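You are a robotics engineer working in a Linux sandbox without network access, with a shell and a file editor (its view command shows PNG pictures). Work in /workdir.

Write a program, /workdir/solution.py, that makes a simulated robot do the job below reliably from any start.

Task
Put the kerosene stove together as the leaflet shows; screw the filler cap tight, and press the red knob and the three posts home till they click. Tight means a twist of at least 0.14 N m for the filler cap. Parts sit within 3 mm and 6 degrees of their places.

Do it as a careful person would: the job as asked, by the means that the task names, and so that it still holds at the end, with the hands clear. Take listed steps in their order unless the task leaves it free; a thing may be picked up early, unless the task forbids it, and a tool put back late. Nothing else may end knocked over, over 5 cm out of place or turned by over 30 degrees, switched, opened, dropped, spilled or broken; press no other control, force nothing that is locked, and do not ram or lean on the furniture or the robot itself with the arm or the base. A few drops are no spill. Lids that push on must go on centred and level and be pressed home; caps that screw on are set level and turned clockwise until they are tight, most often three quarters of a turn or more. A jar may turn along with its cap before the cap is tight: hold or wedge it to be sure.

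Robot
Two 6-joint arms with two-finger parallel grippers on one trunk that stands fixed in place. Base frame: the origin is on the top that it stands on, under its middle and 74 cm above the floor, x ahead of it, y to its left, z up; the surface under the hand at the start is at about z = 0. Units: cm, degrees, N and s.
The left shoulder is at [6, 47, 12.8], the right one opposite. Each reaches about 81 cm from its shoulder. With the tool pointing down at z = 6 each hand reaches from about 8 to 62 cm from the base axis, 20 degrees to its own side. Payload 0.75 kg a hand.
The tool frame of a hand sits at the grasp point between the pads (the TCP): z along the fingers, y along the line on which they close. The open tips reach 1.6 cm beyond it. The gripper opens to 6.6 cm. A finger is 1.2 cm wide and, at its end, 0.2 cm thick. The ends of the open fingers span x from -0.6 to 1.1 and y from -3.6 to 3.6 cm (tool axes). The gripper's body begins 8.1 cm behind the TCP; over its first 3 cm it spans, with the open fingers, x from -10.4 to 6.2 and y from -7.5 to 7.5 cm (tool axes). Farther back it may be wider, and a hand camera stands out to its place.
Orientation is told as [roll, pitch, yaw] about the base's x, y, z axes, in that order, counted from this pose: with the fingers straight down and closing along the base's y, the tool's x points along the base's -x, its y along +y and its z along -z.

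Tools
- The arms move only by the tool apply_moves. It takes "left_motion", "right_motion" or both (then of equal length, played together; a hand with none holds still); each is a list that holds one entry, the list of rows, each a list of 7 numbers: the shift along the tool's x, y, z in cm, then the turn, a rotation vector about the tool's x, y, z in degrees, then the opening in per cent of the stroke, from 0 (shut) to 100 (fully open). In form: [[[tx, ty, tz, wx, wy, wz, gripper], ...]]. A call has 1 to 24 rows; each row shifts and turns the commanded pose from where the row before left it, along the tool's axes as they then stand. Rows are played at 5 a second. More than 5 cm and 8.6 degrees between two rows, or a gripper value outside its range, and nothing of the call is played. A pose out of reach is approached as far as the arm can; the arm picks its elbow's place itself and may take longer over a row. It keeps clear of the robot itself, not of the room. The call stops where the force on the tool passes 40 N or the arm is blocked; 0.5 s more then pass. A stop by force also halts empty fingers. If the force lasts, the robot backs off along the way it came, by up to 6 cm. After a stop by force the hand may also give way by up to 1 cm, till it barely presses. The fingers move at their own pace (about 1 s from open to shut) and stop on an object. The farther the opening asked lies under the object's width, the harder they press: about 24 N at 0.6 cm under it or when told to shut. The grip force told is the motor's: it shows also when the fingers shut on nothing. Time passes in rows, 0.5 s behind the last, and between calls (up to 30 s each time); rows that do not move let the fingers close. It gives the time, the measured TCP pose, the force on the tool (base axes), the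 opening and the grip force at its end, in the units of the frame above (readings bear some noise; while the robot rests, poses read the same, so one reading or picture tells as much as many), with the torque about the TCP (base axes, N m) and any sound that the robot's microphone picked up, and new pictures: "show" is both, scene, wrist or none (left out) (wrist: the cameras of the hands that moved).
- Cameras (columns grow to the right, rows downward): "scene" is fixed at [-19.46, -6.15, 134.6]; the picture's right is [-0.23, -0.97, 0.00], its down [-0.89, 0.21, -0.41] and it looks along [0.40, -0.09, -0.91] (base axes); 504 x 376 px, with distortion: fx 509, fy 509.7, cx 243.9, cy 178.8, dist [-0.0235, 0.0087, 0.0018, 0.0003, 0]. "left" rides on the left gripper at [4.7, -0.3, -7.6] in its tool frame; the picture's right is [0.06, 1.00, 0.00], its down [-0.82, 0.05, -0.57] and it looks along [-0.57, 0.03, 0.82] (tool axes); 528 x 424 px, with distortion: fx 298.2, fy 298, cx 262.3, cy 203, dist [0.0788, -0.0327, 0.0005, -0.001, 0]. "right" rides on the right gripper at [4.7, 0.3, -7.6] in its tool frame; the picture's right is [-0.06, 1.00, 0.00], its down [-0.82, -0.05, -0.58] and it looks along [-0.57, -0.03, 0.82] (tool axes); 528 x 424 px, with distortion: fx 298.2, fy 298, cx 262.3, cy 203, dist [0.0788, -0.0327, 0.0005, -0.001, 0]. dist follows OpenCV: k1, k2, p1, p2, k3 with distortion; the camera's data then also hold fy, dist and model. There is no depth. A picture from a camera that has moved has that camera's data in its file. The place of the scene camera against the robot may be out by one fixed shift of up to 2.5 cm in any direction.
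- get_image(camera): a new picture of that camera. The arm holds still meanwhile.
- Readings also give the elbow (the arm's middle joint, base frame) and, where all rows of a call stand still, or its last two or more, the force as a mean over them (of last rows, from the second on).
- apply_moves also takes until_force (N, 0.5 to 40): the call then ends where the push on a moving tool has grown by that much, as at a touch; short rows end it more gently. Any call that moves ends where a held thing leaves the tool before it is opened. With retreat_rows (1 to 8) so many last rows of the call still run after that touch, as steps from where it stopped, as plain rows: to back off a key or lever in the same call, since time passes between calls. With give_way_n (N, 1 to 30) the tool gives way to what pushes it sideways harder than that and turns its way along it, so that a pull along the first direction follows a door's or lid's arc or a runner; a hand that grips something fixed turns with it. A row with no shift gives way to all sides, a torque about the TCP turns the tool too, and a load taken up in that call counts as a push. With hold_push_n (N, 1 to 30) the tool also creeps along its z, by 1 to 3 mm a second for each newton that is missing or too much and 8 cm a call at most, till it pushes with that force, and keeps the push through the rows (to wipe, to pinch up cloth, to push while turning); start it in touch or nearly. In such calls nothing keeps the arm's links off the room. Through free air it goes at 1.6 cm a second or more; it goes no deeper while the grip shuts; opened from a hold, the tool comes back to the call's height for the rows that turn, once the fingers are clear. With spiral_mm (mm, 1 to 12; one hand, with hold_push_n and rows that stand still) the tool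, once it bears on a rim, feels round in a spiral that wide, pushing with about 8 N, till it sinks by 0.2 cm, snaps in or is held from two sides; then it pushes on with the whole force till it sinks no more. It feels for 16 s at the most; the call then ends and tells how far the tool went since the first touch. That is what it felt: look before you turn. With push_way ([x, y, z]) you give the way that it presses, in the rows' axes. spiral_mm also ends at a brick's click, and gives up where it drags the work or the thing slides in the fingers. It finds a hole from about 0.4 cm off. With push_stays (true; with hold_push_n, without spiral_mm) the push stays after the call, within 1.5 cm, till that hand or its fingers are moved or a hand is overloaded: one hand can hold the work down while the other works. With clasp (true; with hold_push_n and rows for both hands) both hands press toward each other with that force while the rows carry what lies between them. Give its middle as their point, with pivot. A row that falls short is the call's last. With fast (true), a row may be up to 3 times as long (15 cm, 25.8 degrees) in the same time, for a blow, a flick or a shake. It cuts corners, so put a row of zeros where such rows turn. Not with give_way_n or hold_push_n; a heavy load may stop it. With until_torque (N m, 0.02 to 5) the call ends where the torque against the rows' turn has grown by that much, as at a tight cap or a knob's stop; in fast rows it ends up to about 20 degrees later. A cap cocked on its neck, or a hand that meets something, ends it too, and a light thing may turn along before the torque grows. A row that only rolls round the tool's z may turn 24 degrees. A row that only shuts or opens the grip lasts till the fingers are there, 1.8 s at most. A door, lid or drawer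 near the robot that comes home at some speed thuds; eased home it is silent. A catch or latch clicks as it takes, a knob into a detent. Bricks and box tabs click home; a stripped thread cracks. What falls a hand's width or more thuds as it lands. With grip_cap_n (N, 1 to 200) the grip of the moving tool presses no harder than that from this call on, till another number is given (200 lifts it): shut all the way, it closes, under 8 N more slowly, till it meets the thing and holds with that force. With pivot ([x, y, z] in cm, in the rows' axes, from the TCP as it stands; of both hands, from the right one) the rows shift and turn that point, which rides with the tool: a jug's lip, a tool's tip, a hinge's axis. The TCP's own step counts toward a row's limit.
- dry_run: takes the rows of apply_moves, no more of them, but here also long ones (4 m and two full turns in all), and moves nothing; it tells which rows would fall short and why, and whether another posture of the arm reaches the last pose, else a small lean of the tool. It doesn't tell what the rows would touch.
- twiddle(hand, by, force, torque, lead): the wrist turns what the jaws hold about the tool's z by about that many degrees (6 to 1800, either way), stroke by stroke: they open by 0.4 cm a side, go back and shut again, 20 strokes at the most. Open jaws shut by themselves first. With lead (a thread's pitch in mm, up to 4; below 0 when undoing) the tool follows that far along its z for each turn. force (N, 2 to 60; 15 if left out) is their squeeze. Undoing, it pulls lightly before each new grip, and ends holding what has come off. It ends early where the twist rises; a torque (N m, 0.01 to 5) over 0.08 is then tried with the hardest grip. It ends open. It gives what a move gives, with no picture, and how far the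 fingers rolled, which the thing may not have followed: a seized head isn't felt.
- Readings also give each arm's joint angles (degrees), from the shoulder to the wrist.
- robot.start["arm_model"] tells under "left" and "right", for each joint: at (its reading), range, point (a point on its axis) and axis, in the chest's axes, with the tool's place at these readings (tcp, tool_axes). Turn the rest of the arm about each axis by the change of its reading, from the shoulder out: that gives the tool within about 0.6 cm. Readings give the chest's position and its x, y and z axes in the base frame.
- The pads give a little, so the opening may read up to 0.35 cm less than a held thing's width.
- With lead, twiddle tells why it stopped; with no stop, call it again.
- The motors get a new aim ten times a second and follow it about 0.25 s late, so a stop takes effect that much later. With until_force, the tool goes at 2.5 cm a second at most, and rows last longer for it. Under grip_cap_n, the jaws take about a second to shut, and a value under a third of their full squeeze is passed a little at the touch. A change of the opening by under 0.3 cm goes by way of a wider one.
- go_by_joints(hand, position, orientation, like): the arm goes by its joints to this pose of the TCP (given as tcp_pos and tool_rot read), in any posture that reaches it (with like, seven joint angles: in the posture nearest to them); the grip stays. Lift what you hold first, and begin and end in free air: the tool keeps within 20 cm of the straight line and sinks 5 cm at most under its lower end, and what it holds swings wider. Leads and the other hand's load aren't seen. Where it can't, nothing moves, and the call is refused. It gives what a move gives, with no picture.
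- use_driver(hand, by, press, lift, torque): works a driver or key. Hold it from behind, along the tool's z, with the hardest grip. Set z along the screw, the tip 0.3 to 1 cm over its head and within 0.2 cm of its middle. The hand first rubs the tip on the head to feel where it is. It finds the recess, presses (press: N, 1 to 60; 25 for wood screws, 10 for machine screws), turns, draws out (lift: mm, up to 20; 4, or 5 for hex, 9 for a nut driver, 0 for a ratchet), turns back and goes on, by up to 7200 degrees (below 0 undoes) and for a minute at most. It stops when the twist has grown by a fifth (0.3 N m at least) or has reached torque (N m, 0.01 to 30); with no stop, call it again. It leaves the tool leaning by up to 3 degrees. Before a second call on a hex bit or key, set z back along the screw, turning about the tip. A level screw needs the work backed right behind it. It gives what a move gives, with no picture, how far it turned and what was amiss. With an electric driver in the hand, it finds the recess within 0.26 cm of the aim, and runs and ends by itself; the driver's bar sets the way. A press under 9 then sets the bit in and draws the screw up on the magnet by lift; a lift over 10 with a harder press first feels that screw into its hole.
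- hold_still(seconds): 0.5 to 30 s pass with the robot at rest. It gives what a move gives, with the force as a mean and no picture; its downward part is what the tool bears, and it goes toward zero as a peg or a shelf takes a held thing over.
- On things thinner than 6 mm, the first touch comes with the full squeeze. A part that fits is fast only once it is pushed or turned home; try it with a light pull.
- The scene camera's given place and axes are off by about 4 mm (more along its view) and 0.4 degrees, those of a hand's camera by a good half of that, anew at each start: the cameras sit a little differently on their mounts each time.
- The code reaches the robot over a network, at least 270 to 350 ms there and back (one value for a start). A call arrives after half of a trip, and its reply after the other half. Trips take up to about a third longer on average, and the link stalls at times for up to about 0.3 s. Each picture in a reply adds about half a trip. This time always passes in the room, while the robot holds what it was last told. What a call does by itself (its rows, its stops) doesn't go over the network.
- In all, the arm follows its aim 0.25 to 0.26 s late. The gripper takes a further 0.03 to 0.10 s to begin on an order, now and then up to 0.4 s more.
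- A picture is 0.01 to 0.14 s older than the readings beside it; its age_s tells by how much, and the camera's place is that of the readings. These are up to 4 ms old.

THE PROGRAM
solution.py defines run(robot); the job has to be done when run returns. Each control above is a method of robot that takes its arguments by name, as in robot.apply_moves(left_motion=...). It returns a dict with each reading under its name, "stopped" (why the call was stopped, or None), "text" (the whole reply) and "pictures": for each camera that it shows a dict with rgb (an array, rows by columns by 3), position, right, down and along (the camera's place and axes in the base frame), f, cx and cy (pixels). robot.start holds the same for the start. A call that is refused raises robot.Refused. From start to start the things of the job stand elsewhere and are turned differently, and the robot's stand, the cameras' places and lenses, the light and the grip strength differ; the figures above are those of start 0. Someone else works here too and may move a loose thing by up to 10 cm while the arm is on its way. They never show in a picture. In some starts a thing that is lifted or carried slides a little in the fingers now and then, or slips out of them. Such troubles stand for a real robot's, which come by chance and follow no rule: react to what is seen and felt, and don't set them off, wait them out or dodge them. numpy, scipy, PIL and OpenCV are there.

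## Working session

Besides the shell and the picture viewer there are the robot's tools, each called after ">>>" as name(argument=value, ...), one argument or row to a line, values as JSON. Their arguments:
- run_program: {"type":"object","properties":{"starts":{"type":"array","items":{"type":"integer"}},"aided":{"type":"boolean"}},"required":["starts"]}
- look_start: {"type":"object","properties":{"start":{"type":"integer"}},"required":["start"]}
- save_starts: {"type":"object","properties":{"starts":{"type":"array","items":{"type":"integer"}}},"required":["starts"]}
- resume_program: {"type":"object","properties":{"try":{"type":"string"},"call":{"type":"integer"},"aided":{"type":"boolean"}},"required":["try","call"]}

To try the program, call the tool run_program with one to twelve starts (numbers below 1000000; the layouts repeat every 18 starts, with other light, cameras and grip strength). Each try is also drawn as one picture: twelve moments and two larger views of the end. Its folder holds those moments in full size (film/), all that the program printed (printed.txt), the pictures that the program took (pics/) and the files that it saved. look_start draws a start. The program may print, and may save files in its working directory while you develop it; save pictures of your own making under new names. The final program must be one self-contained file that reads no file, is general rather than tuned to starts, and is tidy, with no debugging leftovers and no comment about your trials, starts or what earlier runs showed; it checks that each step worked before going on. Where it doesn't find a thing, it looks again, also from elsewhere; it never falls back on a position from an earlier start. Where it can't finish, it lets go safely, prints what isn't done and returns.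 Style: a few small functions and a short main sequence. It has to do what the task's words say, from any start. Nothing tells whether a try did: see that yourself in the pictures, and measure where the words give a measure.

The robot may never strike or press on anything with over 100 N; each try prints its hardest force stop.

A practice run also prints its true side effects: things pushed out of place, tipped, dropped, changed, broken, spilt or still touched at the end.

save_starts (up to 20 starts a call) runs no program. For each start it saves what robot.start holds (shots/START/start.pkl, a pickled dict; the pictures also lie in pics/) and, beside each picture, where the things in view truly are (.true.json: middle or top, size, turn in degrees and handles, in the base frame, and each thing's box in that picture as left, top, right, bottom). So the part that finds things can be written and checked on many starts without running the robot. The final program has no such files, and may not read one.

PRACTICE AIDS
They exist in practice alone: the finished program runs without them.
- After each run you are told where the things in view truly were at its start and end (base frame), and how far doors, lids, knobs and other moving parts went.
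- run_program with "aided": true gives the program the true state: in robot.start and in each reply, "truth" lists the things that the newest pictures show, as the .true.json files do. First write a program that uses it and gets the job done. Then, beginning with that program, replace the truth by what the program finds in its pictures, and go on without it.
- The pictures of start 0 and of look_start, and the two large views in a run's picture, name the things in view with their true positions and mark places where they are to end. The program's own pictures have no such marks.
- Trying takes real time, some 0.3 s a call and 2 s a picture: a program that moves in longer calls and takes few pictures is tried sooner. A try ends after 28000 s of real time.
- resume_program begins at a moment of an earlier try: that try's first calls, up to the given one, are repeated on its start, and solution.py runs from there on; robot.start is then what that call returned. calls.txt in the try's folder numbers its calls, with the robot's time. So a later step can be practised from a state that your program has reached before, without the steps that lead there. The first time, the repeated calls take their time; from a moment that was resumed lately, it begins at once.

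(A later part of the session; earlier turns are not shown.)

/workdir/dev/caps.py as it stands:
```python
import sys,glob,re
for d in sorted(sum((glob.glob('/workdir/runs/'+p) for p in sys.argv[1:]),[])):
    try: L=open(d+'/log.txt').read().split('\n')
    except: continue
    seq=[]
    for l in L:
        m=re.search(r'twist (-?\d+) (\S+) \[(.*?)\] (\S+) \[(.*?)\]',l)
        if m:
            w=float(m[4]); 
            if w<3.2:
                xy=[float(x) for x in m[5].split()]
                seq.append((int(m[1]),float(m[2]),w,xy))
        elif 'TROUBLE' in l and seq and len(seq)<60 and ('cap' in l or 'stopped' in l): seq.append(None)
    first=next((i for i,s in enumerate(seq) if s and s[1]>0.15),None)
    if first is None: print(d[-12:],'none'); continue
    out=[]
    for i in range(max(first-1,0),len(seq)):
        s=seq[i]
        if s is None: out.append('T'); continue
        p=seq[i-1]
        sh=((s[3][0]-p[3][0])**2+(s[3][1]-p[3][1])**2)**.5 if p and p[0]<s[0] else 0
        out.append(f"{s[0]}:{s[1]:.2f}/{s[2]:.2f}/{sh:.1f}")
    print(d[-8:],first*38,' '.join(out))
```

>>> run_program(
  starts=[116,117,118,119,120,121,122,123,124,125,126,127],
)

```text
start 116: the program ran to its end; ended at 2219 s after 1207 calls; force stops 0; side effects: none; picture: runs/036_start116/film.png
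truly, at the start (base frame, cm): stove tank middle [32.8, -23.7, 4.3], turned -91.0 degrees; wick tube middle [21.1, 11.3, 3.1], turned 85.0 degrees; wick tube middle [20.6, 6.3, 3.1], turned 85.0 degrees; wick tube middle [20.2, 1.3, 3.1], turned 85.0 degrees; wick tube middle [19.8, -3.7, 3.1], turned 85.0 degrees; wick tube middle [25.1, 5.9, 3.1], turned 85.0 degrees; wick tube middle [24.7, 0.9, 3.1], turned 85.0 degrees; burner plate middle [45.9, -4.4, 1.0], turned -87.0 degrees; narrow sleeve middle [42.1, 8.9, 3.6], turned 117.0 degrees; wide sleeve middle [45.6, -61.5, 3.6], turned 80.0 degrees; heat shield middle [22.6, -56.0, 3.0], turned 75.0 degrees; flame spreader middle [49.6, -26.7, 1.2], turned 107.0 degrees; pot ring middle [39.5, -45.0, 1.2], turned -90.0 degrees; steel post middle [30.4, 9.0, 7.2], turned 85.0 degrees; steel post middle [29.9, 3.0, 7.2], turned 85.0 degrees; steel post middle [29.4, -3.0, 7.2], turned 85.0 degrees
truly, at the end (base frame, cm): stove tank middle [32.7, -23.8, 4.3], turned -90.0 degrees; wick tube middle [35.7, -25.5, 7.6], turned 164.0 degrees; wick tube middle [29.8, -25.5, 7.6], turned 76.0 degrees; wick tube middle [32.8, -20.4, 7.6], turned -75.0 degrees; wick tube middle [29.8, -22.1, 7.6], turned 90.0 degrees; burner plate middle [32.6, -23.8, 9.6], turned -90.0 degrees; narrow sleeve middle [42.1, 8.9, 3.6], turned 117.0 degrees; wide sleeve middle [45.6, -61.5, 3.6], turned 80.0 degrees; heat shield middle [30.2, -48.4, 3.2], turned 108.0 degrees; flame spreader middle [49.6, -26.7, 1.2], turned 107.0 degrees; pot ring middle [39.5, -45.0, 1.2], turned -90.0 degrees; steel post middle [30.3, 8.9, 7.2], turned 86.0 degrees; steel post middle [29.8, 2.9, 7.2], turned 86.0 degrees; steel post middle [29.4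, -3.1, 7.2], turned 86.0 degrees; filler cap middle [28.8, -16.9, 6.2], turned 46.0 degrees; wick knob middle [28.8, -30.6, 6.4], turned 124.0 degrees
Stopped: the shield is not where it was. Not fitted: shield, wide sleeve, narrow sleeve, spreader, post, post, post, ring.

start 117: the program ran to its end; ended at 1430 s after 694 calls; force stops 0; side effects: none; picture: runs/036_start117/film.png
truly, at the start (base frame, cm): stove tank middle [33.0, -18.0, 4.3], turned -90.0 degrees; wick tube middle [24.0, 12.9, 3.1], turned 79.0 degrees; wick tube middle [23.1, 8.0, 3.1], turned 79.0 degrees; wick tube middle [22.2, 3.1, 3.1], turned 79.0 degrees; wick tube middle [21.3, -1.8, 3.1], turned 79.0 degrees; wick tube middle [27.5, 7.2, 3.1], turned 79.0 degrees; wick tube middle [26.6, 2.2, 3.1], turned 79.0 degrees; burner plate middle [45.0, 0.3, 1.0], turned -87.0 degrees; narrow sleeve middle [44.7, 14.7, 3.6], turned 60.0 degrees; wide sleeve middle [39.9, -57.9, 3.6], turned 78.0 degrees; heat shield middle [22.1, -55.6, 3.0], turned 120.0 degrees; flame spreader middle [48.6, -23.6, 1.2], turned 69.0 degrees; pot ring middle [39.5, -40.0, 1.2], turned -90.0 degrees; steel post middle [33.1, 9.7, 7.2], turned 79.0 degrees; steel post middle [32.0, 3.8, 7.2], turned 79.0 degrees; steel post middle [30.9, -2.1, 7.2], turned 79.0 degrees
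truly, at the end (base frame, cm): stove tank middle [33.0, -18.0, 4.3], turned -90.0 degrees; burner plate middle [33.0, -18.0, 9.6], turned -90.0 degrees; narrow sleeve middle [33.0, -18.1, 12.5], turned -16.0 degrees; wide sleeve middle [33.0, -18.0, 12.5], turned 108.0 degrees; heat shield middle [33.1, -18.0, 11.9], turned -149.0 degrees; flame spreader middle [33.0, -18.0, 16.6], turned 61.0 degrees; pot ring middle [33.0, -17.9, 18.4], turned 30.0 degrees; steel post middle [24.9, -18.0, 11.7], turned 15.0 degrees; steel post middle [37.0, -25.0, 11.7], turned 132.0 degrees; filler cap middle [29.0, -11.2, 6.2], turned 69.0 degrees; cinnamon cup middle [40.7, 47.5, 2.0], turned 90.0 degrees; coriander cup middle [32.3, 47.2, 2.0], turned 90.0 degrees; cardamom cup middle [32.7, 39.2, 2.0], turned 90.0 degrees; cup lid middle [41.0, 39.3, 0.6], turned 90.0 degrees; chilli cup middle [24.0, 48.0, 2.0], turned 90.0 degrees; pepper cup middle [24.5, 39.5, 2.0], turned 90.0 degrees

start 118: the program ran to its end; ended at 1490 s after 706 calls; force stops 0; side effects: none; picture: runs/036_start118/film.png
truly, at the start (base frame, cm): stove tank middle [33.0, -18.0, 4.3], turned -90.0 degrees; wick tube middle [18.5, 16.3, 3.1], turned 85.0 degrees; wick tube middle [18.0, 11.4, 3.1], turned 85.0 degrees; wick tube middle [17.6, 6.4, 3.1], turned 85.0 degrees; wick tube middle [17.2, 1.4, 3.1], turned 85.0 degrees; wick tube middle [22.5, 11.0, 3.1], turned 85.0 degrees; wick tube middle [22.1, 6.0, 3.1], turned 85.0 degrees; burner plate middle [40.5, 1.3, 1.0], turned -91.0 degrees; narrow sleeve middle [43.8, 16.2, 3.6], turned 86.0 degrees; wide sleeve middle [43.7, -58.9, 3.6], turned 83.0 degrees; heat shield middle [24.8, -54.5, 3.0],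 turned 98.0 degrees; flame spreader middle [48.8, -16.1, 1.2], turned 59.0 degrees; pot ring middle [44.6, -40.3, 1.2], turned -93.0 degrees; steel post middle [27.8, 14.0, 7.2], turned 85.0 degrees; steel post middle [27.3, 8.0, 7.2], turned 85.0 degrees; steel post middle [26.7, 2.1, 7.2], turned 85.0 degrees
truly, at the end (base frame, cm): stove tank middle [32.2, -15.5, 4.3], turned -96.0 degrees; burner plate middle [32.2, -15.6, 9.6], turned -156.0 degrees; narrow sleeve middle [32.2, -15.6, 12.5], turned -39.0 degrees; wide sleeve middle [32.2, -15.5, 12.5], turned 122.0 degrees; heat shield middle [32.2, -15.6, 11.9], turned -176.0 degrees; flame spreader middle [32.1, -15.6, 16.6], turned 54.0 degrees; pot ring middle [32.2, -15.5, 18.4], turned -97.0 degrees; steel post middle [37.0, -9.0, 11.7], turned 158.0 degrees; wick knob middle [27.6, -21.9, 6.4], turned -177.0 degrees; cinnamon cup middle [40.7, 47.5, 2.0], turned 90.0 degrees; coriander cup middle [32.3, 47.2, 2.0], turned 90.0 degrees; cardamom cup middle [32.7, 39.2, 2.0], turned 90.0 degrees; cup lid middle [41.0, 39.3, 0.6], turned 90.0 degrees; chilli cup middle [24.0, 48.0, 2.0], turned 90.0 degrees; pepper cup middle [24.5, 39.5, 2.0], turned 90.0 degrees; turmeric cup middle [32.1, 31.2, 2.0], turned 90.0 degrees

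start 119: the program ran to its end; ended at 1242 s after 598 calls; force stops 0; side effects: none; picture: runs/036_start119/film.png
truly, at the start (base frame, cm): stove tank middle [32.8, -18.6, 4.3], turned -88.0 degrees; wick tube middle [24.2, 10.2, 3.1], turned 92.0 degrees; wick tube middle [24.3, 5.2, 3.1], turned 92.0 degrees; wick tube middle [24.5, 0.2, 3.1], turned 92.0 degrees; wick tube middle [24.6, -4.8, 3.1], turned 92.0 degrees; wick tube middle [28.8, 5.3, 3.1], turned 92.0 degrees; wick tube middle [29.0, 0.3, 3.1], turned 92.0 degrees; burner plate middle [45.2, 0.9, 1.0], turned -94.0 degrees; narrow sleeve middle [42.5, 16.2, 3.6], turned 90.0 degrees; wide sleeve middle [47.0, -58.4, 3.6], turned 106.0 degrees; heat shield middle [23.4, -56.5, 3.0], turned 94.0 degrees; flame spreader middle [48.7, -16.1, 1.2], turned 80.0 degrees; pot ring middle [39.5, -40.0, 1.2], turned -90.0 degrees; steel post middle [33.7, 8.9, 7.2], turned 92.0 degrees; steel post middle [33.9, 2.9, 7.2], turned 92.0 degrees; steel post middle [34.1, -3.1, 7.2], turned 92.0 degrees
truly, at the end (base frame, cm): stove tank middle [32.7, -18.7, 4.3], turned -88.0 degrees; burner plate middle [32.6, -18.6, 9.6], turned -147.0 degrees; narrow sleeve middle [32.7, -18.7, 12.5], turned 17.0 degrees; wide sleeve middle [32.7, -18.7, 12.5], turned 106.0 degrees; heat shield middle [32.7, -18.6, 11.9], turned 172.0 degrees; flame spreader middle [32.6, -18.7, 16.6], turned 36.0 degrees; pot ring middle [32.6, -18.7, 18.4], turned 33.0 degrees; steel post middle [24.6, -19.1, 11.7], turned 34.0 degrees; steel post middle [37.0, -25.6, 11.7], turned 174.0 degrees; filler cap middle [28.5, -12.1, 6.2], turned 68.0 degrees; wick knob middle [29.0, -25.7, 6.4], turned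 -86.0 degrees; cinnamon cup middle [40.7, 47.5, 2.0], turned 90.0 degrees; coriander cup middle [32.3, 47.2, 2.0], turned 90.0 degrees; cardamom cup middle [32.7, 39.2, 2.0], turned 90.0 degrees; cup lid middle [41.0, 39.3, 0.6], turned 90.0 degrees; chilli cup middle [24.0, 48.0, 2.0], turned 90.0 degrees

start 120: the program ran to its end; ended at 1271 s after 605 calls; force stops 0; side effects: none; picture: runs/036_start120/film.png
truly, at the start (base frame, cm): stove tank middle [33.0, -28.0, 4.3], turned -90.0 degrees; wick tube middle [16.8, 4.3, 3.1], turned 73.0 degrees; wick tube middle [14.0, -5.2, 3.1], turned 73.0 degrees; wick tube middle [12.5, -10.0, 3.1], turned 73.0 degrees; wick tube middle [19.7, -1.8, 3.1], turned 73.0 degrees; wick tube middle [18.3, -6.5, 3.1], turned 73.0 degrees; burner plate middle [43.3, -10.0, 1.0], turned -94.0 degrees; narrow sleeve middle [37.9, 3.1, 3.6], turned 126.0 degrees; wide sleeve middle [41.7, -68.2, 3.6], turned 106.0 degrees; heat shield middle [20.3, -63.4, 3.0], turned 87.0 degrees; flame spreader middle [50.0, -33.9, 1.2], turned 91.0 degrees; pot ring middle [43.0, -50.3, 1.2], turned -88.0 degrees; steel post middle [25.5, 0.2, 7.2], turned 73.0 degrees; steel post middle [23.8, -5.6, 7.2], turned 73.0 degrees; steel post middle [22.0, -11.3, 7.2], turned 73.0 degrees; filler cap middle [22.1, -45.6, 0.9], turned 111.0 degrees
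truly, at the end (base frame, cm): stove tank middle [33.0, -28.0, 4.3], turned -90.0 degrees; burner plate middle [33.0, -28.0, 9.6], turned -150.0 degrees; narrow sleeve middle [33.0, -28.0, 12.5], turned 110.0 degrees; wide sleeve middle [33.1, -28.0, 12.5], turned 137.0 degrees; heat shield middle [33.0, -28.0, 11.9], turned 160.0 degrees; flame spreader middle [33.0, -28.0, 16.6], turned 63.0 degrees; pot ring middle [33.0, -28.0, 18.4], turned 30.0 degrees; steel post middle [24.9, -28.0, 11.7], turned 0.0 degrees; steel post middle [37.0, -35.0, 11.7], turned 30.0 degrees; filler cap middle [29.1, -21.1, 6.2], turned 126.0 degrees; wick knob middle [29.0, -34.8, 6.4], turned -52.0 degrees; cinnamon cup middle [40.7, 37.5, 2.0], turned 90.0 degrees; round spice box middle [33.5, 54.0, 1.8], turned -90.0 degrees; coriander cup middle [32.3, 37.2, 2.0], turned 90.0 degrees; chilli cup middle [24.0, 38.0, 2.0], turned 90.0 degrees; cardamom cup middle [32.7, 29.2, 2.0], turned 90.0 degrees

start 121: the program ran to its end; ended at 1345 s after 654 calls; force stops 0; side effects: none; picture: runs/036_start121/film.png
truly, at the start (base frame, cm): stove tank middle [32.5, -18.5, 4.3], turned -89.0 degrees; wick tube middle [16.0, 13.9, 3.1], turned 76.0 degrees; wick tube middle [14.8, 9.0, 3.1], turned 76.0 degrees; wick tube middle [19.2, 7.9, 3.1], turned 76.0 degrees; burner plate middle [44.7, -0.5, 1.0], turned -90.0 degrees; narrow sleeve middle [48.8, 11.2, 3.6], turned 127.0 degrees; wide sleeve middle [46.1, -57.4, 3.6], turned 88.0 degrees; heat shield middle [24.3, -55.2, 3.0], turned 105.0 degrees; flame spreader middle [47.5, -22.9, 1.2], turned 92.0 degrees; pot ring middle [42.0, -41.0, 1.2], turned -90.0 degrees; steel post middle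 [24.9, 10.2, 7.2], turned 76.0 degrees; steel post middle [23.4, 4.3, 7.2], turned 76.0 degrees; steel post middle [22.0, -1.5, 7.2], turned 76.0 degrees; filler cap middle [19.7, -35.0, 0.9], turned 75.0 degrees; wick knob middle [11.1, -30.2, 1.0], turned 118.0 degrees; cinnamon cup middle [40.7, 47.5, 2.0], turned 90.0 degrees
truly, at the end (base frame, cm): stove tank middle [32.5, -18.5, 4.3], turned -89.0 degrees; burner plate middle [32.5, -18.7, 9.6], turned -89.0 degrees; narrow sleeve middle [32.5, -18.6, 12.5], turned 129.0 degrees; wide sleeve middle [32.4, -18.7, 12.5], turned -1.0 degrees; heat shield middle [32.5, -18.6, 11.9], turned -177.0 degrees; flame spreader middle [32.4, -18.6, 16.6], turned 91.0 degrees; pot ring middle [32.5, -18.5, 18.4], turned 32.0 degrees; steel post middle [24.4, -18.7, 11.7], turned 1.0 degrees; steel post middle [36.7, -25.5, 11.7], turned 121.0 degrees; filler cap middle [28.4, -11.8, 6.2], turned -43.0 degrees; cinnamon cup middle [40.7, 47.5, 2.0], turned 90.0 degrees; coriander cup middle [32.3, 47.2, 2.0], turned 90.0 degrees; cardamom cup middle [32.7, 39.2, 2.0], turned 90.0 degrees; cup lid middle [41.0, 39.3, 0.6], turned 90.0 degrees; chilli cup middle [24.0, 48.0, 2.0], turned 90.0 degrees; pepper cup middle [24.5, 39.5, 2.0], turned 90.0 degrees

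start 122: the program ran to its end; ended at 2208 s after 1186 calls; force stops 0; side effects: none; picture: runs/036_start122/film.png
truly, at the start (base frame, cm): stove tank middle [33.0, -18.0, 4.3], turned -90.0 degrees; wick tube middle [24.8, 12.5, 3.1], turned 89.0 degrees; wick tube middle [24.7, 7.5, 3.1], turned 89.0 degrees; wick tube middle [24.6, 2.5, 3.1], turned 89.0 degrees; wick tube middle [24.5, -2.5, 3.1], turned 89.0 degrees; wick tube middle [29.2, 7.4, 3.1], turned 89.0 degrees; wick tube middle [29.1, 2.4, 3.1], turned 89.0 degrees; burner plate middle [46.6, 0.7, 1.0], turned -98.0 degrees; narrow sleeve middle [41.8, 12.9, 3.6], turned 56.0 degrees; wide sleeve middle [47.1, -58.2, 3.6], turned 91.0 degrees; heat shield middle [21.8, -55.3, 3.0], turned 109.0 degrees; flame spreader middle [48.7, -22.4, 1.2], turned 93.0 degrees; pot ring middle [39.5, -40.0, 1.2], turned -90.0 degrees; steel post middle [34.3, 10.8, 7.2], turned 89.0 degrees; steel post middle [34.2, 4.8, 7.2], turned 89.0 degrees; steel post middle [34.1, -1.2, 7.2], turned 89.0 degrees
truly, at the end (base frame, cm): stove tank middle [32.9, -18.1, 4.3], turned -89.0 degrees; wick tube middle [35.9, -19.7, 7.6], turned 166.0 degrees; wick tube middle [30.0, -19.8, 7.6], turned 78.0 degrees; wick tube middle [32.9, -14.6, 7.6], turned -74.0 degrees; wick tube middle [35.8, -16.4, 7.6], turned 46.0 degrees; wick tube middle [32.9, -21.5, 7.6], turned -177.0 degrees; wick tube middle [29.9, -16.4, 7.6], turned 91.0 degrees; burner plate middle [32.8, -18.1, 9.6], turned -151.0 degrees; narrow sleeve middle [41.8, 12.9, 3.6], turned 56.0 degrees; wide sleeve middle [47.1, -58.2, 3.6], turned 91.0 degrees; heat shield middle [33.9, -42.9, 3.3], turned 162.0 degrees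; flame spreader middle [48.7, -22.4, 1.2], turned 93.0 degrees; pot ring middle [39.5, -40.0, 1.2], turned -90.0 degrees; steel post middle [34.0, 10.2, 7.2], turned 91.0 degrees; steel post middle [34.1, 4.2, 7.2], turned 91.0 degrees; steel post middle [34.2, -1.8, 7.2], turned 91.0 degrees
Stopped: the shield is not where it was. Not fitted: shield, wide sleeve, narrow sleeve, spreader, post, post, post, ring.

start 123: the program ran to its end; ended at 1718 s after 857 calls; force stops 0; side effects: none; picture: runs/036_start123/film.png
truly, at the start (base frame, cm): stove tank middle [33.0, -18.0, 4.3], turned -90.0 degrees; wick tube middle [23.1, 13.9, 3.1], turned 73.0 degrees; wick tube middle [21.6, 9.1, 3.1], turned 73.0 degrees; wick tube middle [20.1, 4.3, 3.1], turned 73.0 degrees; wick tube middle [18.6, -0.4, 3.1], turned 73.0 degrees; wick tube middle [25.9, 7.8, 3.1], turned 73.0 degrees; wick tube middle [24.4, 3.0, 3.1], turned 73.0 degrees; burner plate middle [43.8, 1.4, 1.0], turned -90.0 degrees; narrow sleeve middle [41.2, 12.5, 3.6], turned 93.0 degrees; wide sleeve middle [55.7, -49.4, 3.6], turned 72.0 degrees; heat shield middle [27.9, -57.9, 3.0], turned 94.0 degrees; flame spreader middle [50.5, -20.8, 1.2], turned 106.0 degrees; pot ring middle [37.8, -39.5, 1.2], turned -90.0 degrees; steel post middle [31.7, 9.6, 7.2], turned 73.0 degrees; steel post middle [29.9, 3.9, 7.2], turned 73.0 degrees; steel post middle [28.2, -1.8, 7.2], turned 73.0 degrees
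truly, at the end (base frame, cm): stove tank middle [32.9, -18.1, 4.3], turned -89.0 degrees; burner plate middle [32.9, -18.2, 9.6], turned -149.0 degrees; narrow sleeve middle [32.9, -18.2, 12.5], turned 92.0 degrees; wide sleeve middle [32.9, -18.1, 12.5], turned -167.0 degrees; heat shield middle [32.8, -18.1, 11.9], turned 157.0 degrees; flame spreader middle [32.9, -18.1, 16.6], turned 77.0 degrees; pot ring middle [32.8, -18.2, 18.4], turned 31.0 degrees; steel post middle [24.8, -18.2, 11.7], turned 14.0 degrees; steel post middle [37.0, -25.1, 11.7], turned -164.0 degrees; steel post middle [36.9, -11.0, 11.7], turned 47.0 degrees; filler cap middle [28.9, -11.3, 6.2], turned 75.0 degrees; wick knob middle [29.0, -25.0, 6.4], turned 105.0 degrees; cup lid middle [41.0, 39.3, 0.6], turned 90.0 degrees; turmeric cup middle [32.1, 31.2, 2.0], turned 90.0 degrees; cup lid middle [40.5, 31.1, 0.6], turned 90.0 degrees; leaflet middle [65.9, 64.0, 13.3], turned -90.0 degrees

start 124: the program ran to its end; ended at 1643 s after 786 calls; force stops 0; side effects: none; picture: runs/036_start124/film.png
truly, at the start (base frame, cm): stove tank middle [33.0, -18.0, 4.3], turned -90.0 degrees; wick tube middle [21.7, 14.7, 3.1], turned 56.0 degrees; wick tube middle [16.1, 6.4, 3.1], turned 56.0 degrees; burner plate middle [47.6, 0.6, 1.0], turned -94.0 degrees; narrow sleeve middle [37.0, 16.3, 3.6], turned 77.0 degrees; wide sleeve middle [53.7, -56.9, 3.6], turned 82.0 degrees; heat shield middle [21.1, -57.9, 3.0], turned 88.0 degrees; flame spreader middle [49.3, -14.1, 1.2], turned 103.0 degrees; pot ring middle [39.5, -40.0, 1.2], turned -90.0 degrees; steel post middle [28.7, 8.1, 7.2], turned 56.0 degrees; steel post middle [25.3, 3.1, 7.2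], turned 56.0 degrees; steel post middle [22.0, -1.9, 7.2], turned 56.0 degrees; filler cap middle [17.6, -32.2, 0.9], turned 95.0 degrees; wick knob middle [25.6, -41.7, 1.0], turned 83.0 degrees; cinnamon cup middle [40.7, 47.5, 2.0], turned 90.0 degrees; coriander cup middle [32.3, 47.2, 2.0], turned 90.0 degrees
truly, at the end (base frame, cm): stove tank middle [33.0, -17.9, 4.3], turned -90.0 degrees; wick tube middle [36.0, -19.7, 7.6], turned 148.0 degrees; wick tube middle [33.0, -14.5, 7.6], turned -47.0 degrees; wick tube middle [36.0, -16.2, 7.6], turned -1.0 degrees; wick tube middle [30.1, -16.2, 7.6], turned 60.0 degrees; burner plate middle [33.0, -17.9, 9.6], turned -150.0 degrees; narrow sleeve middle [33.1, -17.9, 12.5], turned 18.0 degrees; wide sleeve middle [33.0, -17.9, 12.5], turned 72.0 degrees; heat shield middle [33.0, -17.9, 11.9], turned -177.0 degrees; flame spreader middle [33.0, -17.9, 16.6], turned 46.0 degrees; pot ring middle [33.0, -17.8, 18.4], turned 30.0 degrees; steel post middle [24.9, -17.9, 11.7], turned -15.0 degrees; steel post middle [37.0, -25.0, 11.7], turned 30.0 degrees; filler cap middle [29.1, -11.1, 6.2], turned 169.0 degrees; cinnamon cup middle [40.7, 47.5, 2.0], turned 90.0 degrees; coriander cup middle [32.3, 47.2, 2.0], turned 90.0 degrees

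start 125: the program ran to its end; ended at 1381 s after 669 calls; force stops 0; side effects: none; picture: runs/036_start125/film.png
truly, at the start (base frame, cm): stove tank middle [32.7, -18.5, 4.3], turned -88.0 degrees; wick tube middle [9.7, 8.6, 3.1], turned 126.0 degrees; wick tube middle [12.6, 4.6, 3.1], turned 126.0 degrees; wick tube middle [15.6, 0.6, 3.1], turned 126.0 degrees; wick tube middle [18.5, -3.5, 3.1], turned 126.0 degrees; wick tube middle [16.3, 7.3, 3.1], turned 126.0 degrees; wick tube middle [19.2, 3.2, 3.1], turned 126.0 degrees; burner plate middle [44.7, 0.6, 1.0], turned -85.0 degrees; narrow sleeve middle [39.0, 12.3, 3.6], turned 96.0 degrees; wide sleeve middle [43.5, -57.5, 3.6], turned 67.0 degrees; heat shield middle [22.3, -57.9, 3.0], turned 90.0 degrees; flame spreader middle [48.6, -25.4, 1.2], turned 94.0 degrees; pot ring middle [39.5, -40.0, 1.2], turned -90.0 degrees; steel post middle [18.2, 13.0, 7.2], turned 126.0 degrees; steel post middle [21.8, 8.2, 7.2], turned 126.0 degrees; steel post middle [25.3, 3.4, 7.2], turned 126.0 degrees
truly, at the end (base frame, cm): stove tank middle [32.9, -18.3, 4.3], turned -90.0 degrees; wick tube middle [33.0, -14.8, 7.6], turned 104.0 degrees; burner plate middle [32.9, -18.3, 9.6], turned -90.0 degrees; narrow sleeve middle [32.9, -18.3, 12.5], turned 80.0 degrees; wide sleeve middle [32.9, -18.4, 12.5], turned -8.0 degrees; heat shield middle [32.8, -18.3, 11.9], turned -178.0 degrees; flame spreader middle [32.9, -18.2, 16.6], turned 79.0 degrees; pot ring middle [32.8, -18.3, 18.4], turned 29.0 degrees; steel post middle [24.8, -18.2, 11.7], turned 45.0 degrees; steel post middle [36.9, -25.3, 11.7], turned 164.0 degrees; steel post middle [37.0, -11.3, 11.7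], turned 60.0 degrees; filler cap middle [29.0, -11.4, 6.2], turned 135.0 degrees; cinnamon cup middle [40.7, 47.5, 2.0], turned 90.0 degrees; coriander cup middle [32.3, 47.2, 2.0], turned 90.0 degrees; cardamom cup middle [32.7, 39.2, 2.0], turned 90.0 degrees; cup lid middle [41.0, 39.3, 0.6], turned 90.0 degrees

start 126: the program ran to its end; ended at 2259 s after 1154 calls; force stops 0; side effects: none; picture: runs/036_start126/film.png
truly, at the start (base frame, cm): stove tank middle [33.0, -18.0, 4.3], turned -90.0 degrees; wick tube middle [22.1, 17.0, 3.1], turned 70.0 degrees; wick tube middle [20.4, 12.3, 3.1], turned 70.0 degrees; wick tube middle [18.7, 7.6, 3.1], turned 70.0 degrees; wick tube middle [17.0, 2.9, 3.1], turned 70.0 degrees; wick tube middle [24.6, 10.8, 3.1], turned 70.0 degrees; wick tube middle [22.9, 6.1, 3.1], turned 70.0 degrees; burner plate middle [48.1, 1.1, 1.0], turned -87.0 degrees; narrow sleeve middle [45.3, 14.3, 3.6], turned 121.0 degrees; wide sleeve middle [40.2, -58.4, 3.6], turned 91.0 degrees; heat shield middle [25.8, -55.5, 3.0], turned 92.0 degrees; flame spreader middle [51.9, -18.4, 1.2], turned 93.0 degrees; pot ring middle [42.7, -40.0, 1.2], turned -84.0 degrees; steel post middle [30.5, 12.4, 7.2], turned 70.0 degrees; steel post middle [28.5, 6.7, 7.2], turned 70.0 degrees; steel post middle [26.5, 1.1, 7.2], turned 70.0 degrees
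truly, at the end (base frame, cm): stove tank middle [33.0, -18.0, 4.3], turned -90.0 degrees; burner plate middle [33.0, -18.2, 9.6], turned -89.0 degrees; narrow sleeve middle [45.3, 14.3, 3.6], turned 121.0 degrees; wide sleeve middle [40.2, -58.4, 3.6], turned 91.0 degrees; heat shield middle [25.8, -55.5, 3.0], turned 92.0 degrees; flame spreader middle [51.9, -18.4, 1.2], turned 93.0 degrees; pot ring middle [42.7, -40.0, 1.2], turned -84.0 degrees; steel post middle [30.2, 12.0, 7.2], turned 72.0 degrees; steel post middle [28.4, 6.3, 7.2], turned 72.0 degrees; steel post middle [26.5, 0.6, 7.2], turned 72.0 degrees; filler cap middle [29.1, -11.2, 6.2], turned 69.0 degrees; wick knob middle [29.0, -24.8, 6.4], turned 123.0 degrees; cinnamon cup middle [40.7, 47.5, 2.0], turned 90.0 degrees; coriander cup middle [32.3, 47.2, 2.0], turned 90.0 degrees; cardamom cup middle [32.7, 39.2, 2.0], turned 90.0 degrees; cup lid middle [41.0, 39.3, 0.6], turned 90.0 degrees
Stopped: the plate is not where it was. Not fitted: plate, shield, wide sleeve, narrow sleeve, spreader, post, post, post, ring.

start 127: the program ran to its end; ended at 1243 s after 582 calls; force stops 0; side effects: none; picture: runs/036_start127/film.png
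truly, at the start (base frame, cm): stove tank middle [33.0, -28.0, 4.3], turned -90.0 degrees; wick tube middle [15.7, 1.5, 3.1], turned 115.0 degrees; wick tube middle [17.8, -3.1, 3.1], turned 115.0 degrees; wick tube middle [19.9, -7.6, 3.1], turned 115.0 degrees; wick tube middle [21.9, -1.2, 3.1], turned 115.0 degrees; wick tube middle [24.0, -5.7, 3.1], turned 115.0 degrees; burner plate middle [42.6, -9.1, 1.0], turned -95.0 degrees; narrow sleeve middle [49.7, 3.8, 3.6], turned 99.0 degrees; wide sleeve middle [49.2, -68.4, 3.6], turned 75.0 degrees; heat shield middle [20.3, -63.5, 3.0], turned 96.0 degrees; flame spreader middle [48.6, -32.9, 1.2], turned 118.0 degrees; pot ring middle [37.4, -49.6, 1.2], turned -88.0 degrees; steel post middle [25.0, 4.1, 7.2], turned 115.0 degrees; steel post middle [27.5, -1.4, 7.2], turned 115.0 degrees; steel post middle [30.0, -6.8, 7.2], turned 115.0 degrees; filler cap middle [14.4, -34.4, 0.9], turned 94.0 degrees
truly, at the end (base frame, cm): stove tank middle [33.0, -28.0, 4.3], turned -90.0 degrees; burner plate middle [33.0, -27.9, 9.6], turned -150.0 degrees; narrow sleeve middle [33.0, -27.9, 12.5], turned -23.0 degrees; wide sleeve middle [33.0, -27.9, 12.5], turned 106.0 degrees; heat shield middle [33.0, -27.9, 11.9], turned -173.0 degrees; flame spreader middle [33.0, -28.0, 16.6], turned 74.0 degrees; pot ring middle [33.1, -27.9, 18.4], turned 30.0 degrees; steel post middle [24.9, -27.9, 11.7], turned 60.0 degrees; steel post middle [37.1, -35.0, 11.7], turned 150.0 degrees; steel post middle [37.1, -21.0, 11.7], turned 1.0 degrees; filler cap middle [29.1, -21.1, 6.2], turned 64.0 degrees; wick knob middle [29.1, -34.8, 6.4], turned 119.0 degrees; cinnamon cup middle [40.7, 37.5, 2.0], turned 90.0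 degrees; coriander cup middle [32.3, 37.2, 2.0], turned 90.0 degrees; round spice box middle [33.5, 54.0, 1.8], turned -90.0 degrees; chilli cup middle [24.0, 38.0, 2.0], turned 90.0 degrees
```

```bash
cd /workdir; for s in 116 117 118 119 120 121 122 123 124 125 126 127; do echo == $s; grep -E "TROUBLE|Trace|Error|leant" runs/036_start$s/log.txt | cut -c1-100; done; python3 dev/caps.py '036*'
```

```text
== 116
[349 736] TROUBLE the shield has left the fingers
[356 752] TROUBLE the shield is not where it was
[425 870] TROUBLE the shield is not where it was
[495 992] TROUBLE the shield is not where it was
[565 1114] TROUBLE the shield is not where it was
[635 1234] TROUBLE the shield is not where it was
[705 1355] TROUBLE the shield is not where it was
[775 1474] TROUBLE the shield is not where it was
[845 1593] TROUBLE the shield is not where it was
[916 1716] TROUBLE the shield is not where it was
[987 1838] TROUBLE the shield is not where it was
[1057 1957] TROUBLE the shield is not where it was
[1127 2078] TROUBLE the shield is not where it was
[1198 2201] TROUBLE the shield is not where it was
== 117
[274 572] TROUBLE the tube has caught on a rim
[342 710] TROUBLE the tube has caught on a rim
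[354 728] TROUBLE the tube has caught on a rim
[607 1255] TROUBLE the post has caught on a rim
[618 1275] TROUBLE the post has caught on a rim
== 118
[158 352] TROUBLE the arm was stopped
[175 388] TROUBLE the arm was stopped
[265 568] TROUBLE the tube has caught on a rim
[370 785] TROUBLE the plate has left the fingers
[377 797] TROUBLE the plate is not where it was
[626 1327] TROUBLE the post has not clicked
== 119
== 120
[83 174] TROUBLE the knob has caught on a rim
[334 708] TROUBLE the tube has caught on a rim
[348 730] TROUBLE the tube has caught on a rim
== 121
[295 617] TROUBLE the tube has caught on a rim
[330 686] TROUBLE the tube has caught on a rim
[580 1193] TROUBLE the post has caught on a rim
== 122
[366 765] TROUBLE the shield has left the fingers
[373 782] TROUBLE the shield is not where it was
[439 898] TROUBLE the shield is not where it was
[506 1018] TROUBLE the shield is not where it was
[573 1136] TROUBLE the shield is not where it was
[640 1254] TROUBLE the shield is not where it was
[707 1371] TROUBLE the shield is not where it was
[774 1488] TROUBLE the shield is not where it was
[842 1607] TROUBLE the shield is not where it was
[908 1723] TROUBLE the shield is not where it was
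[975 1839] TROUBLE the shield is not where it was
[1043 1958] TROUBLE the shield is not where it was
[1110 2074] TROUBLE the shield is not where it was
[1177 2190] TROUBLE the shield is not where it was
== 123
[455 933] TROUBLE the narrow sleeve has left the fingers
[628 1282] TROUBLE the post has caught on a rim
[639 1302] TROUBLE the post has caught on a rim
[652 1324] TROUBLE the post has caught on a rim
[667 1349] TROUBLE the post has caught on a rim
[678 1369] TROUBLE the post has caught on a rim
[688 1388] TROUBLE the post has caught on a rim
[703 1413] TROUBLE the post has caught on a rim
[765 1550] TROUBLE the post has caught on a rim
[780 1575] TROUBLE the post has caught on a rim
[790 1593] TROUBLE the post has caught on a rim
[802 1615] TROUBLE the post has caught on a rim
== 124
[328 703] TROUBLE the plate is not where it was
[496 1037] TROUBLE the narrow sleeve has left the fingers
[714 1492] TROUBLE the post has caught on a rim
== 125
[208 448] TROUBLE the tube has caught on a rim
[241 518] TROUBLE the tube has caught on a rim
[310 645] TROUBLE the tube has caught on a rim
[612 1274] TROUBLE the post has caught on a rim
== 126
[342 746] TROUBLE the plate has left the fingers
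[349 761] TROUBLE the plate is not where it was
[415 883] TROUBLE the plate is not where it was
[481 1010] TROUBLE the plate is not where it was
[548 1134] TROUBLE the plate is not where it was
[616 1262] TROUBLE the plate is not where it was
[683 1388] TROUBLE the plate is not where it was
[749 1510] TROUBLE the plate is not where it was
[815 1631] TROUBLE the plate is not where it was
[881 1754] TROUBLE the plate is not where it was
[947 1876] TROUBLE the plate is not where it was
[1013 1997] TROUBLE the plate is not where it was
[1079 2119] TROUBLE the plate is not where it was
[1145 2240] TROUBLE the plate is not where it was
== 127
start116 1026 -26:0.11/2.69/0.1 12:0.22/2.69/0.1 22:0.28/2.69/0.0 32:0.35/2.69/0.0 42:0.27/2.69/0.1 52:0.26/2.67/0.1
start117 1064 12:0.12/2.64/0.1 50:0.21/2.68/0.2 60:0.13/2.64/0.1 70:0.37/2.64/0.0 80:0.23/2.68/0.0 90:0.11/2.64/0.0
start118 1026 -26:0.07/2.66/0.1 12:0.18/2.66/0.1 50:0.07/2.63/0.3 88:0.01/2.46/0.9 T -102:0.11/2.63/0.0 T -102:0.30/2.69/0.0 -92:0.23/2.60/0.3 -82:0.18/2.46/0.3 -72:0.16/2.35/0.0 -62:0.15/2.18/0.1
start119 1064 12:0.14/2.67/0.0 50:0.22/2.73/0.2 60:0.17/2.67/0.1 70:0.45/2.64/0.1 80:0.18/2.67/0.3 90:0.37/2.60/0.2
start120 1026 -26:0.10/2.68/0.0 12:0.19/2.68/0.0 22:0.25/2.68/0.0 32:0.37/2.68/0.0 42:0.27/2.70/0.0 52:0.23/2.68/0.0
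start121 1064 12:0.07/2.63/0.1 50:0.27/2.63/0.1 60:0.42/2.63/0.1 70:0.27/2.69/0.0 80:0.13/2.66/0.1 90:0.37/2.63/0.0
start122 1064 12:0.08/2.64/0.0 50:0.41/2.64/0.1 60:0.22/2.69/0.1 70:0.12/2.64/0.0 80:0.44/2.64/0.1 90:0.25/2.69/0.1
start123 1026 -26:0.09/2.68/0.0 12:0.18/2.68/0.0 22:0.31/2.68/0.0 32:0.39/2.68/0.1 42:0.27/2.68/0.0 52:0.15/2.65/0.0
start124 1064 12:0.15/2.68/0.1 50:0.33/2.68/0.3 60:0.31/2.68/0.0 70:0.16/2.70/0.1 80:0.12/2.64/0.1 90:0.37/2.64/0.2
start125 1026 -26:0.10/2.63/0.1 12:0.22/2.63/0.2 22:0.27/2.63/0.1 32:0.46/2.63/0.1 42:0.34/2.66/0.1 52:0.33/2.59/0.2
start126 1026 -26:0.09/2.64/0.1 12:0.16/2.64/0.1 50:0.23/2.69/0.3 60:0.12/2.64/0.0 70:0.35/2.64/0.2 80:0.14/2.64/0.3 90:0.30/2.59/0.3
start127 1026 -26:0.07/2.68/0.0 12:0.20/2.68/0.1 22:0.29/2.68/0.0 32:0.32/2.68/0.0 42:0.25/2.72/0.1 52:0.18/2.70/0.0
```

```bash
cd /workdir && grep -n -B22 -A45 "shield has left" runs/036_start116/log.txt | cut -c1-200
```

```text
552-[334 703] trim [ 0.03 -0.04 -0.01] tilt [0.21 0.59] z 0.09
553-[335 705]    play 1 miss [-0.04 -0.02 -0.04 -0.01  0.07  0.07] cm [ 0.02 -0.02  0.03] w 4.85 F [-1.2, -1.1, -0.8]
554-[336 706]    play 2 miss [-0.   -0.06 -0.09  0.32 -0.1  -0.27] cm [-0.01  0.12  0.09] w 4.85 F [-0.7, 1.0, -2.0]
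555-[337 708]    play 2 miss [-0.16 -0.18 -0.17  0.04  0.19 -0.03] cm [ 0.05 -0.07  0.19] w 6.54 F [-0.4, -0.3, -2.3]
556-[339 710]    play 6 miss [-0.2  -0.56 -0.15  0.11  0.17 -0.12] cm [-0.05 -0.12  0.34] w 6.54 F [0.9, 1.9, 1.4]
557-[340 712] stove 0.54 657 [ 0.07 -0.02  0.01 -0.02  0.01  0.28]
558-[340 712] view 71 plate 0.54 657
559-[340 712]    burner plate 0.48 638 [-0.04  0.02 -0.    0.17 -0.09]
560-[340 712]    tank [ 32.52 -23.35   0.03] 0.17 0.2
561-[340 712] check 0.5 638 [-0.08 -0.    0.06  0.12 -0.09 -0.2 ]
562-[340 712] view 72 check 0.50
563-[340 712] CHECKPOINT 340 shield
564-[340 712] grasp shield cost 3.3 lean 8.0 heading -45.0 [ 22.86 -55.53   0.  ]
565-[342 721]    play 16 miss [-0.74  0.07 -0.24  0.28 -0.35 -0.82] cm [ 0.19 -0.21  0.1 ] w 6.54 F [0.5, 0.9, 1.7]
566-[343 722] found 0.53 185 [ 0.09 -0.04  0.01 -0.03 -0.04 -0.  ]
567-[343 722] view 73 pre shield 0.53
568-[344 725]    play 2 miss [-0.36  0.03 -0.3   0.43 -0.02 -0.73] cm [ 0.15 -0.03  0.12] w 2.02 F [-0.2, 0.2, 1.5]
569-[345 728]    play 4 miss [-0.2   0.22 -0.25  0.22 -0.23 -0.42] cm [ 0.2  -0.04  0.04] w 2.02 F [0.5, -0.5, 2.2]
570-[345 728] at grip [-0.17  0.12 -0.01 -0.28 -0.09 -0.08]
571-[346 730] closed 0.22 32.9 off [-0.16 -0.07  0.05  0.33 -0.08  0.52]
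572-[347 732]    play 4 miss [-0.21  0.06 -0.19  0.45  0.08 -0.66] cm [0.07 0.04 0.05] w 0.22 F [0.4, 0.9, -4.4]
573-[349 736]   >> apply_moves stopped in row 14 (right hand): the held thing left the tool; the commanded pose is now the measured one
574:[349 736] TROUBLE the shield has left the fingers
575-[350 738]    play 1 miss [ 0.01 -0.05 -0.49 -0.26  0.7   0.77] cm [ 0.05 -0.08  0.26] w 0.59 F [0.1, -0.7, -1.6]
576-[351 740]    play 4 miss [ 0.05 -0.33 -0.85 -0.14  0.67  0.6 ] cm [0.14 0.01 0.61] w 0.59 F [-0.2, -1.3, -2.1]
577-[352 742]    play 1 miss [-0.   -0.09 -0.45 -0.28  0.6   0.53] cm [ 0.02 -0.1   0.28] w 6.56 F [-0.6, -1.0, -1.1]
578-[352 742] grasp shield cost 3.3 lean 8.0 heading -45.0 [ 22.9  -55.62   0.01]
579-[355 751]    play 12 miss [ 0.47  0.46 -0.73 -0.29  0.27  0.52] cm [0.31 0.04 0.22] w 6.56 F [-1.1, -0.8, 1.3]
580-[356 752] found 0.18 162 [-0.95 -1.15  0.    0.    0.   -0.  ]
581-[356 752] view 74 pre shield 0.18
582-[356 752] TROUBLE the shield is not where it was
583-[357 755]    play 1 miss [-0.04 -0.04  0.03  0.    0.01 -0.04] cm [-0.02 -0.01 -0.  ] w 6.56 F [-1.6, 0.6, -2.0]
584-[358 757]    play 4 miss [ 0.14 -0.3  -0.28 -0.04  0.32  0.28] cm [0.   0.04 0.26] w 6.56 F [-0.3, 0.6, -2.0]
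585-[359 759]    play 1 miss [-0.03  0.04 -0.1   0.06  0.28 -0.06] cm [-0.05  0.01  0.03] w 6.56 F [-0.9, -1.2, -0.9]
586-[361 764]    play 17 miss [ 0.25  0.32 -0.46 -0.16  0.09  0.29] cm [0.18 0.01 0.04] w 6.56 F [-3.3, 1.6, -2.3]
587-[364 767]    play 6 miss [-0.03  0.19 -0.23  0.07 -0.12  0.15] cm [ 0.15  0.01 -0.02] w 6.56 F [3.8, -0.2, 2.1]
588-[367 771]    play 6 miss [ 0.27  0.13 -0.15 -0.31  0.27  0.13] cm [-0.03  0.02  0.03] w 6.56 F [3.6, 1.4, 1.8]
589-[370 775]    play 6 miss [ 0.02  0.18 -0.09  0.21 -0.05  0.26] cm [ 0.02  0.11 -0.06] w 6.56 F [2.7, 2.1, 1.8]
590-[373 779]    play 6 miss [ 0.04  0.01 -0.12 -0.44  0.16  0.05] cm [ 0.09 -0.07  0.06] w 6.56 F [1.3, 2.7, 2.2]
591-[376 783]    play 6 miss [ 0.16  0.19  0.02  0.18 -0.17 -0.09] cm [-0.11  0.13 -0.12] w 6.56 F [1.3, 2.0, 1.9]
592-[379 787]    play 9 miss [-0.06  0.35 -0.51 -0.1   0.31 -0.04] cm [ 0.09  0.06 -0.02] w 6.56 F [-1.3, -5.4, -3.3]
593-[382 791]    play 5 miss [-0.05  0.22  0.28  0.02 -0.15  0.11] cm [ 0.05  0.02 -0.31] w 6.56 F [1.7, 4.4, 0.9]
594-[385 794]    play 5 miss [-0.1  -0.04 -0.68  0.03  0.77  0.16] cm [-0.05 -0.15  0.38] w 6.56 F [-2.4, -0.9, -1.8]
595-[388 799]    play 7 miss [-0.4  -0.36  0.62  0.18 -0.41 -0.28] cm [ 0.01 -0.25 -0.03] w 6.56 F [1.2, 0.8, 1.5]
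596-[391 803]    play 8 miss [ 0.09  0.14 -0.08 -0.27  0.29  0.24] cm [-0.05 -0.01 -0.06] w 6.56 F [-6.2, 0.0, -2.7]
597-[392 804]    fit 0.51 0.24 [ 32.54 -23.45   0.01] 0 False
598-[392 804]    fit 0.44 0.13 [24.53  3.34  0.01] -4 False
599-[392 804]    fit 0.14 0.01 [ 21.56 -56.19   0.01] -41 False
600-[392 804]    fit 0.49 0.23 [ 45.83 -61.08   0.  ] -4 False
601-[392 804]    fit 0.47 0.18 [41.83  9.45 -0.  ] 4 False
602-[392 804]    fit 0.37 0.12 [ 49.65 -26.21  -0.  ] 4 False
603-[392 804]    fit 0.5 0.19 [ 39.62 -44.54   0.04] 0 False
604-[392 804] survey tank (array([ 32.54, -23.45]), 0)
605-[392 804] survey ring (array([ 39.62, -44.54]), 0)
606-[392 804] survey rack (array([24.53,  3.34]), -4)
607-[392 804]    fit 0.23 0.06 [ 60.21 -38.04  -0.  ] 0 False
608-[392 804]    fit 0.16 0.02 [ 25.94 -37.02  -0.  ] 0 False
609-[392 804] survey shield None
610-[392 804] survey wide sleeve (array([ 45.83, -61.08]), -4)
611-[392 804] survey spreader (array([ 49.65, -26.21]), 4)
612-[392 804] survey narrow sleeve (array([41.83,  9.45]), 4)
613-[394 812]    play 9 miss [ 0.17 -0.03 -0.03  0.21  0.1   0.01] cm [-0.01  0.16  0.04] w 6.56 F [4.2, -1.1, 1.7]
614-[397 816]    play 6 miss [ 0.03  0.13 -0.16 -0.18 -0.12  0.01] cm [ 0.12 -0.02 -0.  ] w 6.56 F [1.1, 0.4, 0.9]
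615-[400 820]    play 6 miss [ 0.36 -0.22  0.24  0.13  0.12  0.06] cm [-0.25  0.11  0.02] w 6.56 F [1.9, 0.8, 1.3]
616-[403 824]    play 6 miss [-0.08  0.01 -0.38  0.03 -0.29  0.08] cm [0.15 0.13 0.14] w 6.56 F [-2.8, -1.9, -2.6]
617-[406 827]    play 6 miss [-0.04  0.18  0.22  0.1   0.15 -0.05] cm [-0.03 -0.05 -0.17] w 6.56 F [1.1, 2.3, 1.5]
618-[409 831]    play 6 miss [ 0.19  0.04 -0.31  0.05 -0.19  0.15] cm [-0.11  0.15  0.1 ] w 6.56 F [-0.2, 0.3, -1.1]
619-[412 837]    play 15 miss [-0.13  0.15  0.05 -0.2   0.35 -0.13] cm [ 0.13 -0.15 -0.15] w 6.56 F [-2.1, -5.9, -2.9]
```

```bash
cd /workdir && grep -B14 -A12 "plate has left" runs/036_start126/log.txt | cut -c1-200; grep -E "survey plate|found|pre plate" runs/036_start126/log.txt | tail -12 | cut -c1-200
```

```text
[328 709] check 0.55 71 [-0.02 -0.03  0.03  0.3  -0.47  0.  ]
[328 709] view 69 check 0.55
[328 709] CHECKPOINT 328 plate
[328 709] grasp plate cost 4.6 lean 24.0 heading 3.98 [47.24  2.16  0.  ]
[331 719]    play 27 miss [ 0.08  0.17  0.1   0.35  0.03 -0.06] cm [-0.19  0.07 -0.28] w 6.6 F [-1.9, -3.1, 0.5]
[332 720] found 0.47 472 [ 0.03 -0.01 -0.01 -0.02  0.03  0.17]
[332 720] view 70 pre plate 0.47
[333 723]    play 2 miss [ 0.03 -0.01  0.17  0.21  0.22  0.06] cm [-0.16 -0.06 -0.14] w 5.9 F [-5.5, -5.5, 0.4]
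[334 725]    play 3 miss [-0.05  0.4  -1.03  0.32  0.75 -0.16] cm [0.06 0.09 0.1 ] w 5.9 F [-5.4, -6.0, 0.7]
[334 725] at grip [-0.14  0.05 -0.05 -0.14  0.2   0.15]
[335 728] closed 4.08 26.8 off [-0.35  0.05 -0.   -0.24 -0.4   0.19]
[336 730]    play 5 miss [-0.04  1.44  0.18  0.39  0.27 -0.02] cm [-0.26 -0.23 -1.78] w 4.03 F [-0.2, 0.0, -5.0]
[339 741]    play 40 miss [-0.19 -0.33  0.44  0.02 -0.24 -0.01] cm [-0.01 -0.19 -0.06] w 4.03 F [0.8, 0.6, -5.3]
[342 746]   >> apply_moves stopped in row 10 (right hand): the held thing left the tool; the commanded pose is now the measured one
[342 746] TROUBLE the plate has left the fingers
[343 748]    play 1 miss [ 0.04 -0.53 -0.1  -0.16  0.29  0.14] cm [-0.02 -0.07  0.41] w 1.8 F [-0.2, 0.2, -1.5]
[344 750]    play 5 miss [ 0.   -1.21 -0.39  0.08  0.25 -0.11] cm [-0.07 -0.07  1.06] w 1.8 F [-0.4, 0.6, -2.9]
[345 752]    play 1 miss [-0.07 -0.53 -0.25  0.1   0.31 -0.33] cm [-0.03 -0.09  0.48] w 6.55 F [0.5, -0.5, -2.0]
[345 752] grasp plate cost 4.61 lean 24.0 heading 4.15 [47.26  2.15 -0.01]
[348 760]    play 20 miss [ 0.22 -1.2   1.08 -0.09 -0.33  0.23] cm [-0.29 -0.02  0.65] w 6.55 F [1.0, 0.3, 2.7]
[349 761] found 0.1 587 [ 2.2   1.62  0.   -0.01  0.    7.96]
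[349 761] view 71 pre plate 0.10
[349 761] TROUBLE the plate is not where it was
[350 764]    play 1 miss [-0.02  0.04  0.02  0.05  0.46  0.03] cm [-0.08 -0.14 -0.12] w 6.55 F [-2.0, -2.5, -0.6]
[351 766]    play 5 miss [ 0.04  0.77 -0.93 -0.04  1.04  0.01] cm [-0.04 -0.04 -0.36] w 6.55 F [-4.5, -6.3, -1.7]
[352 768]    play 1 miss [-0.03 -0.08 -0.13  0.06  0.41 -0.01] cm [-0.04 -0.09  0.12] w 6.55 F [-1.3, -1.7, 0.8]
[354 774]    play 22 miss [ 0.08 -0.1  -0.22 -0.08 -0.03 -0.  ] cm [0.03 0.02 0.13] w 6.55 F [0.6, 0.9, 1.2]
[980 1929] survey plate None
[1010 1980] survey plate None
[1013 1997] found 0.11 584 [ 2.06  1.84  0.01  0.   -0.    4.65]
[1013 1997] view 281 pre plate 0.11
[1046 2050] survey plate None
[1076 2101] survey plate None
[1079 2119] found 0.11 580 [ 2.03  1.41 -0.   -0.   -0.    4.23]
[1079 2119] view 302 pre plate 0.11
[1112 2172] survey plate None
[1142 2223] survey plate None
[1145 2240] found 0.11 586 [ 2.21  1.41 -0.    0.01  0.   -0.25]
[1145 2240] view 323 pre plate 0.11
```

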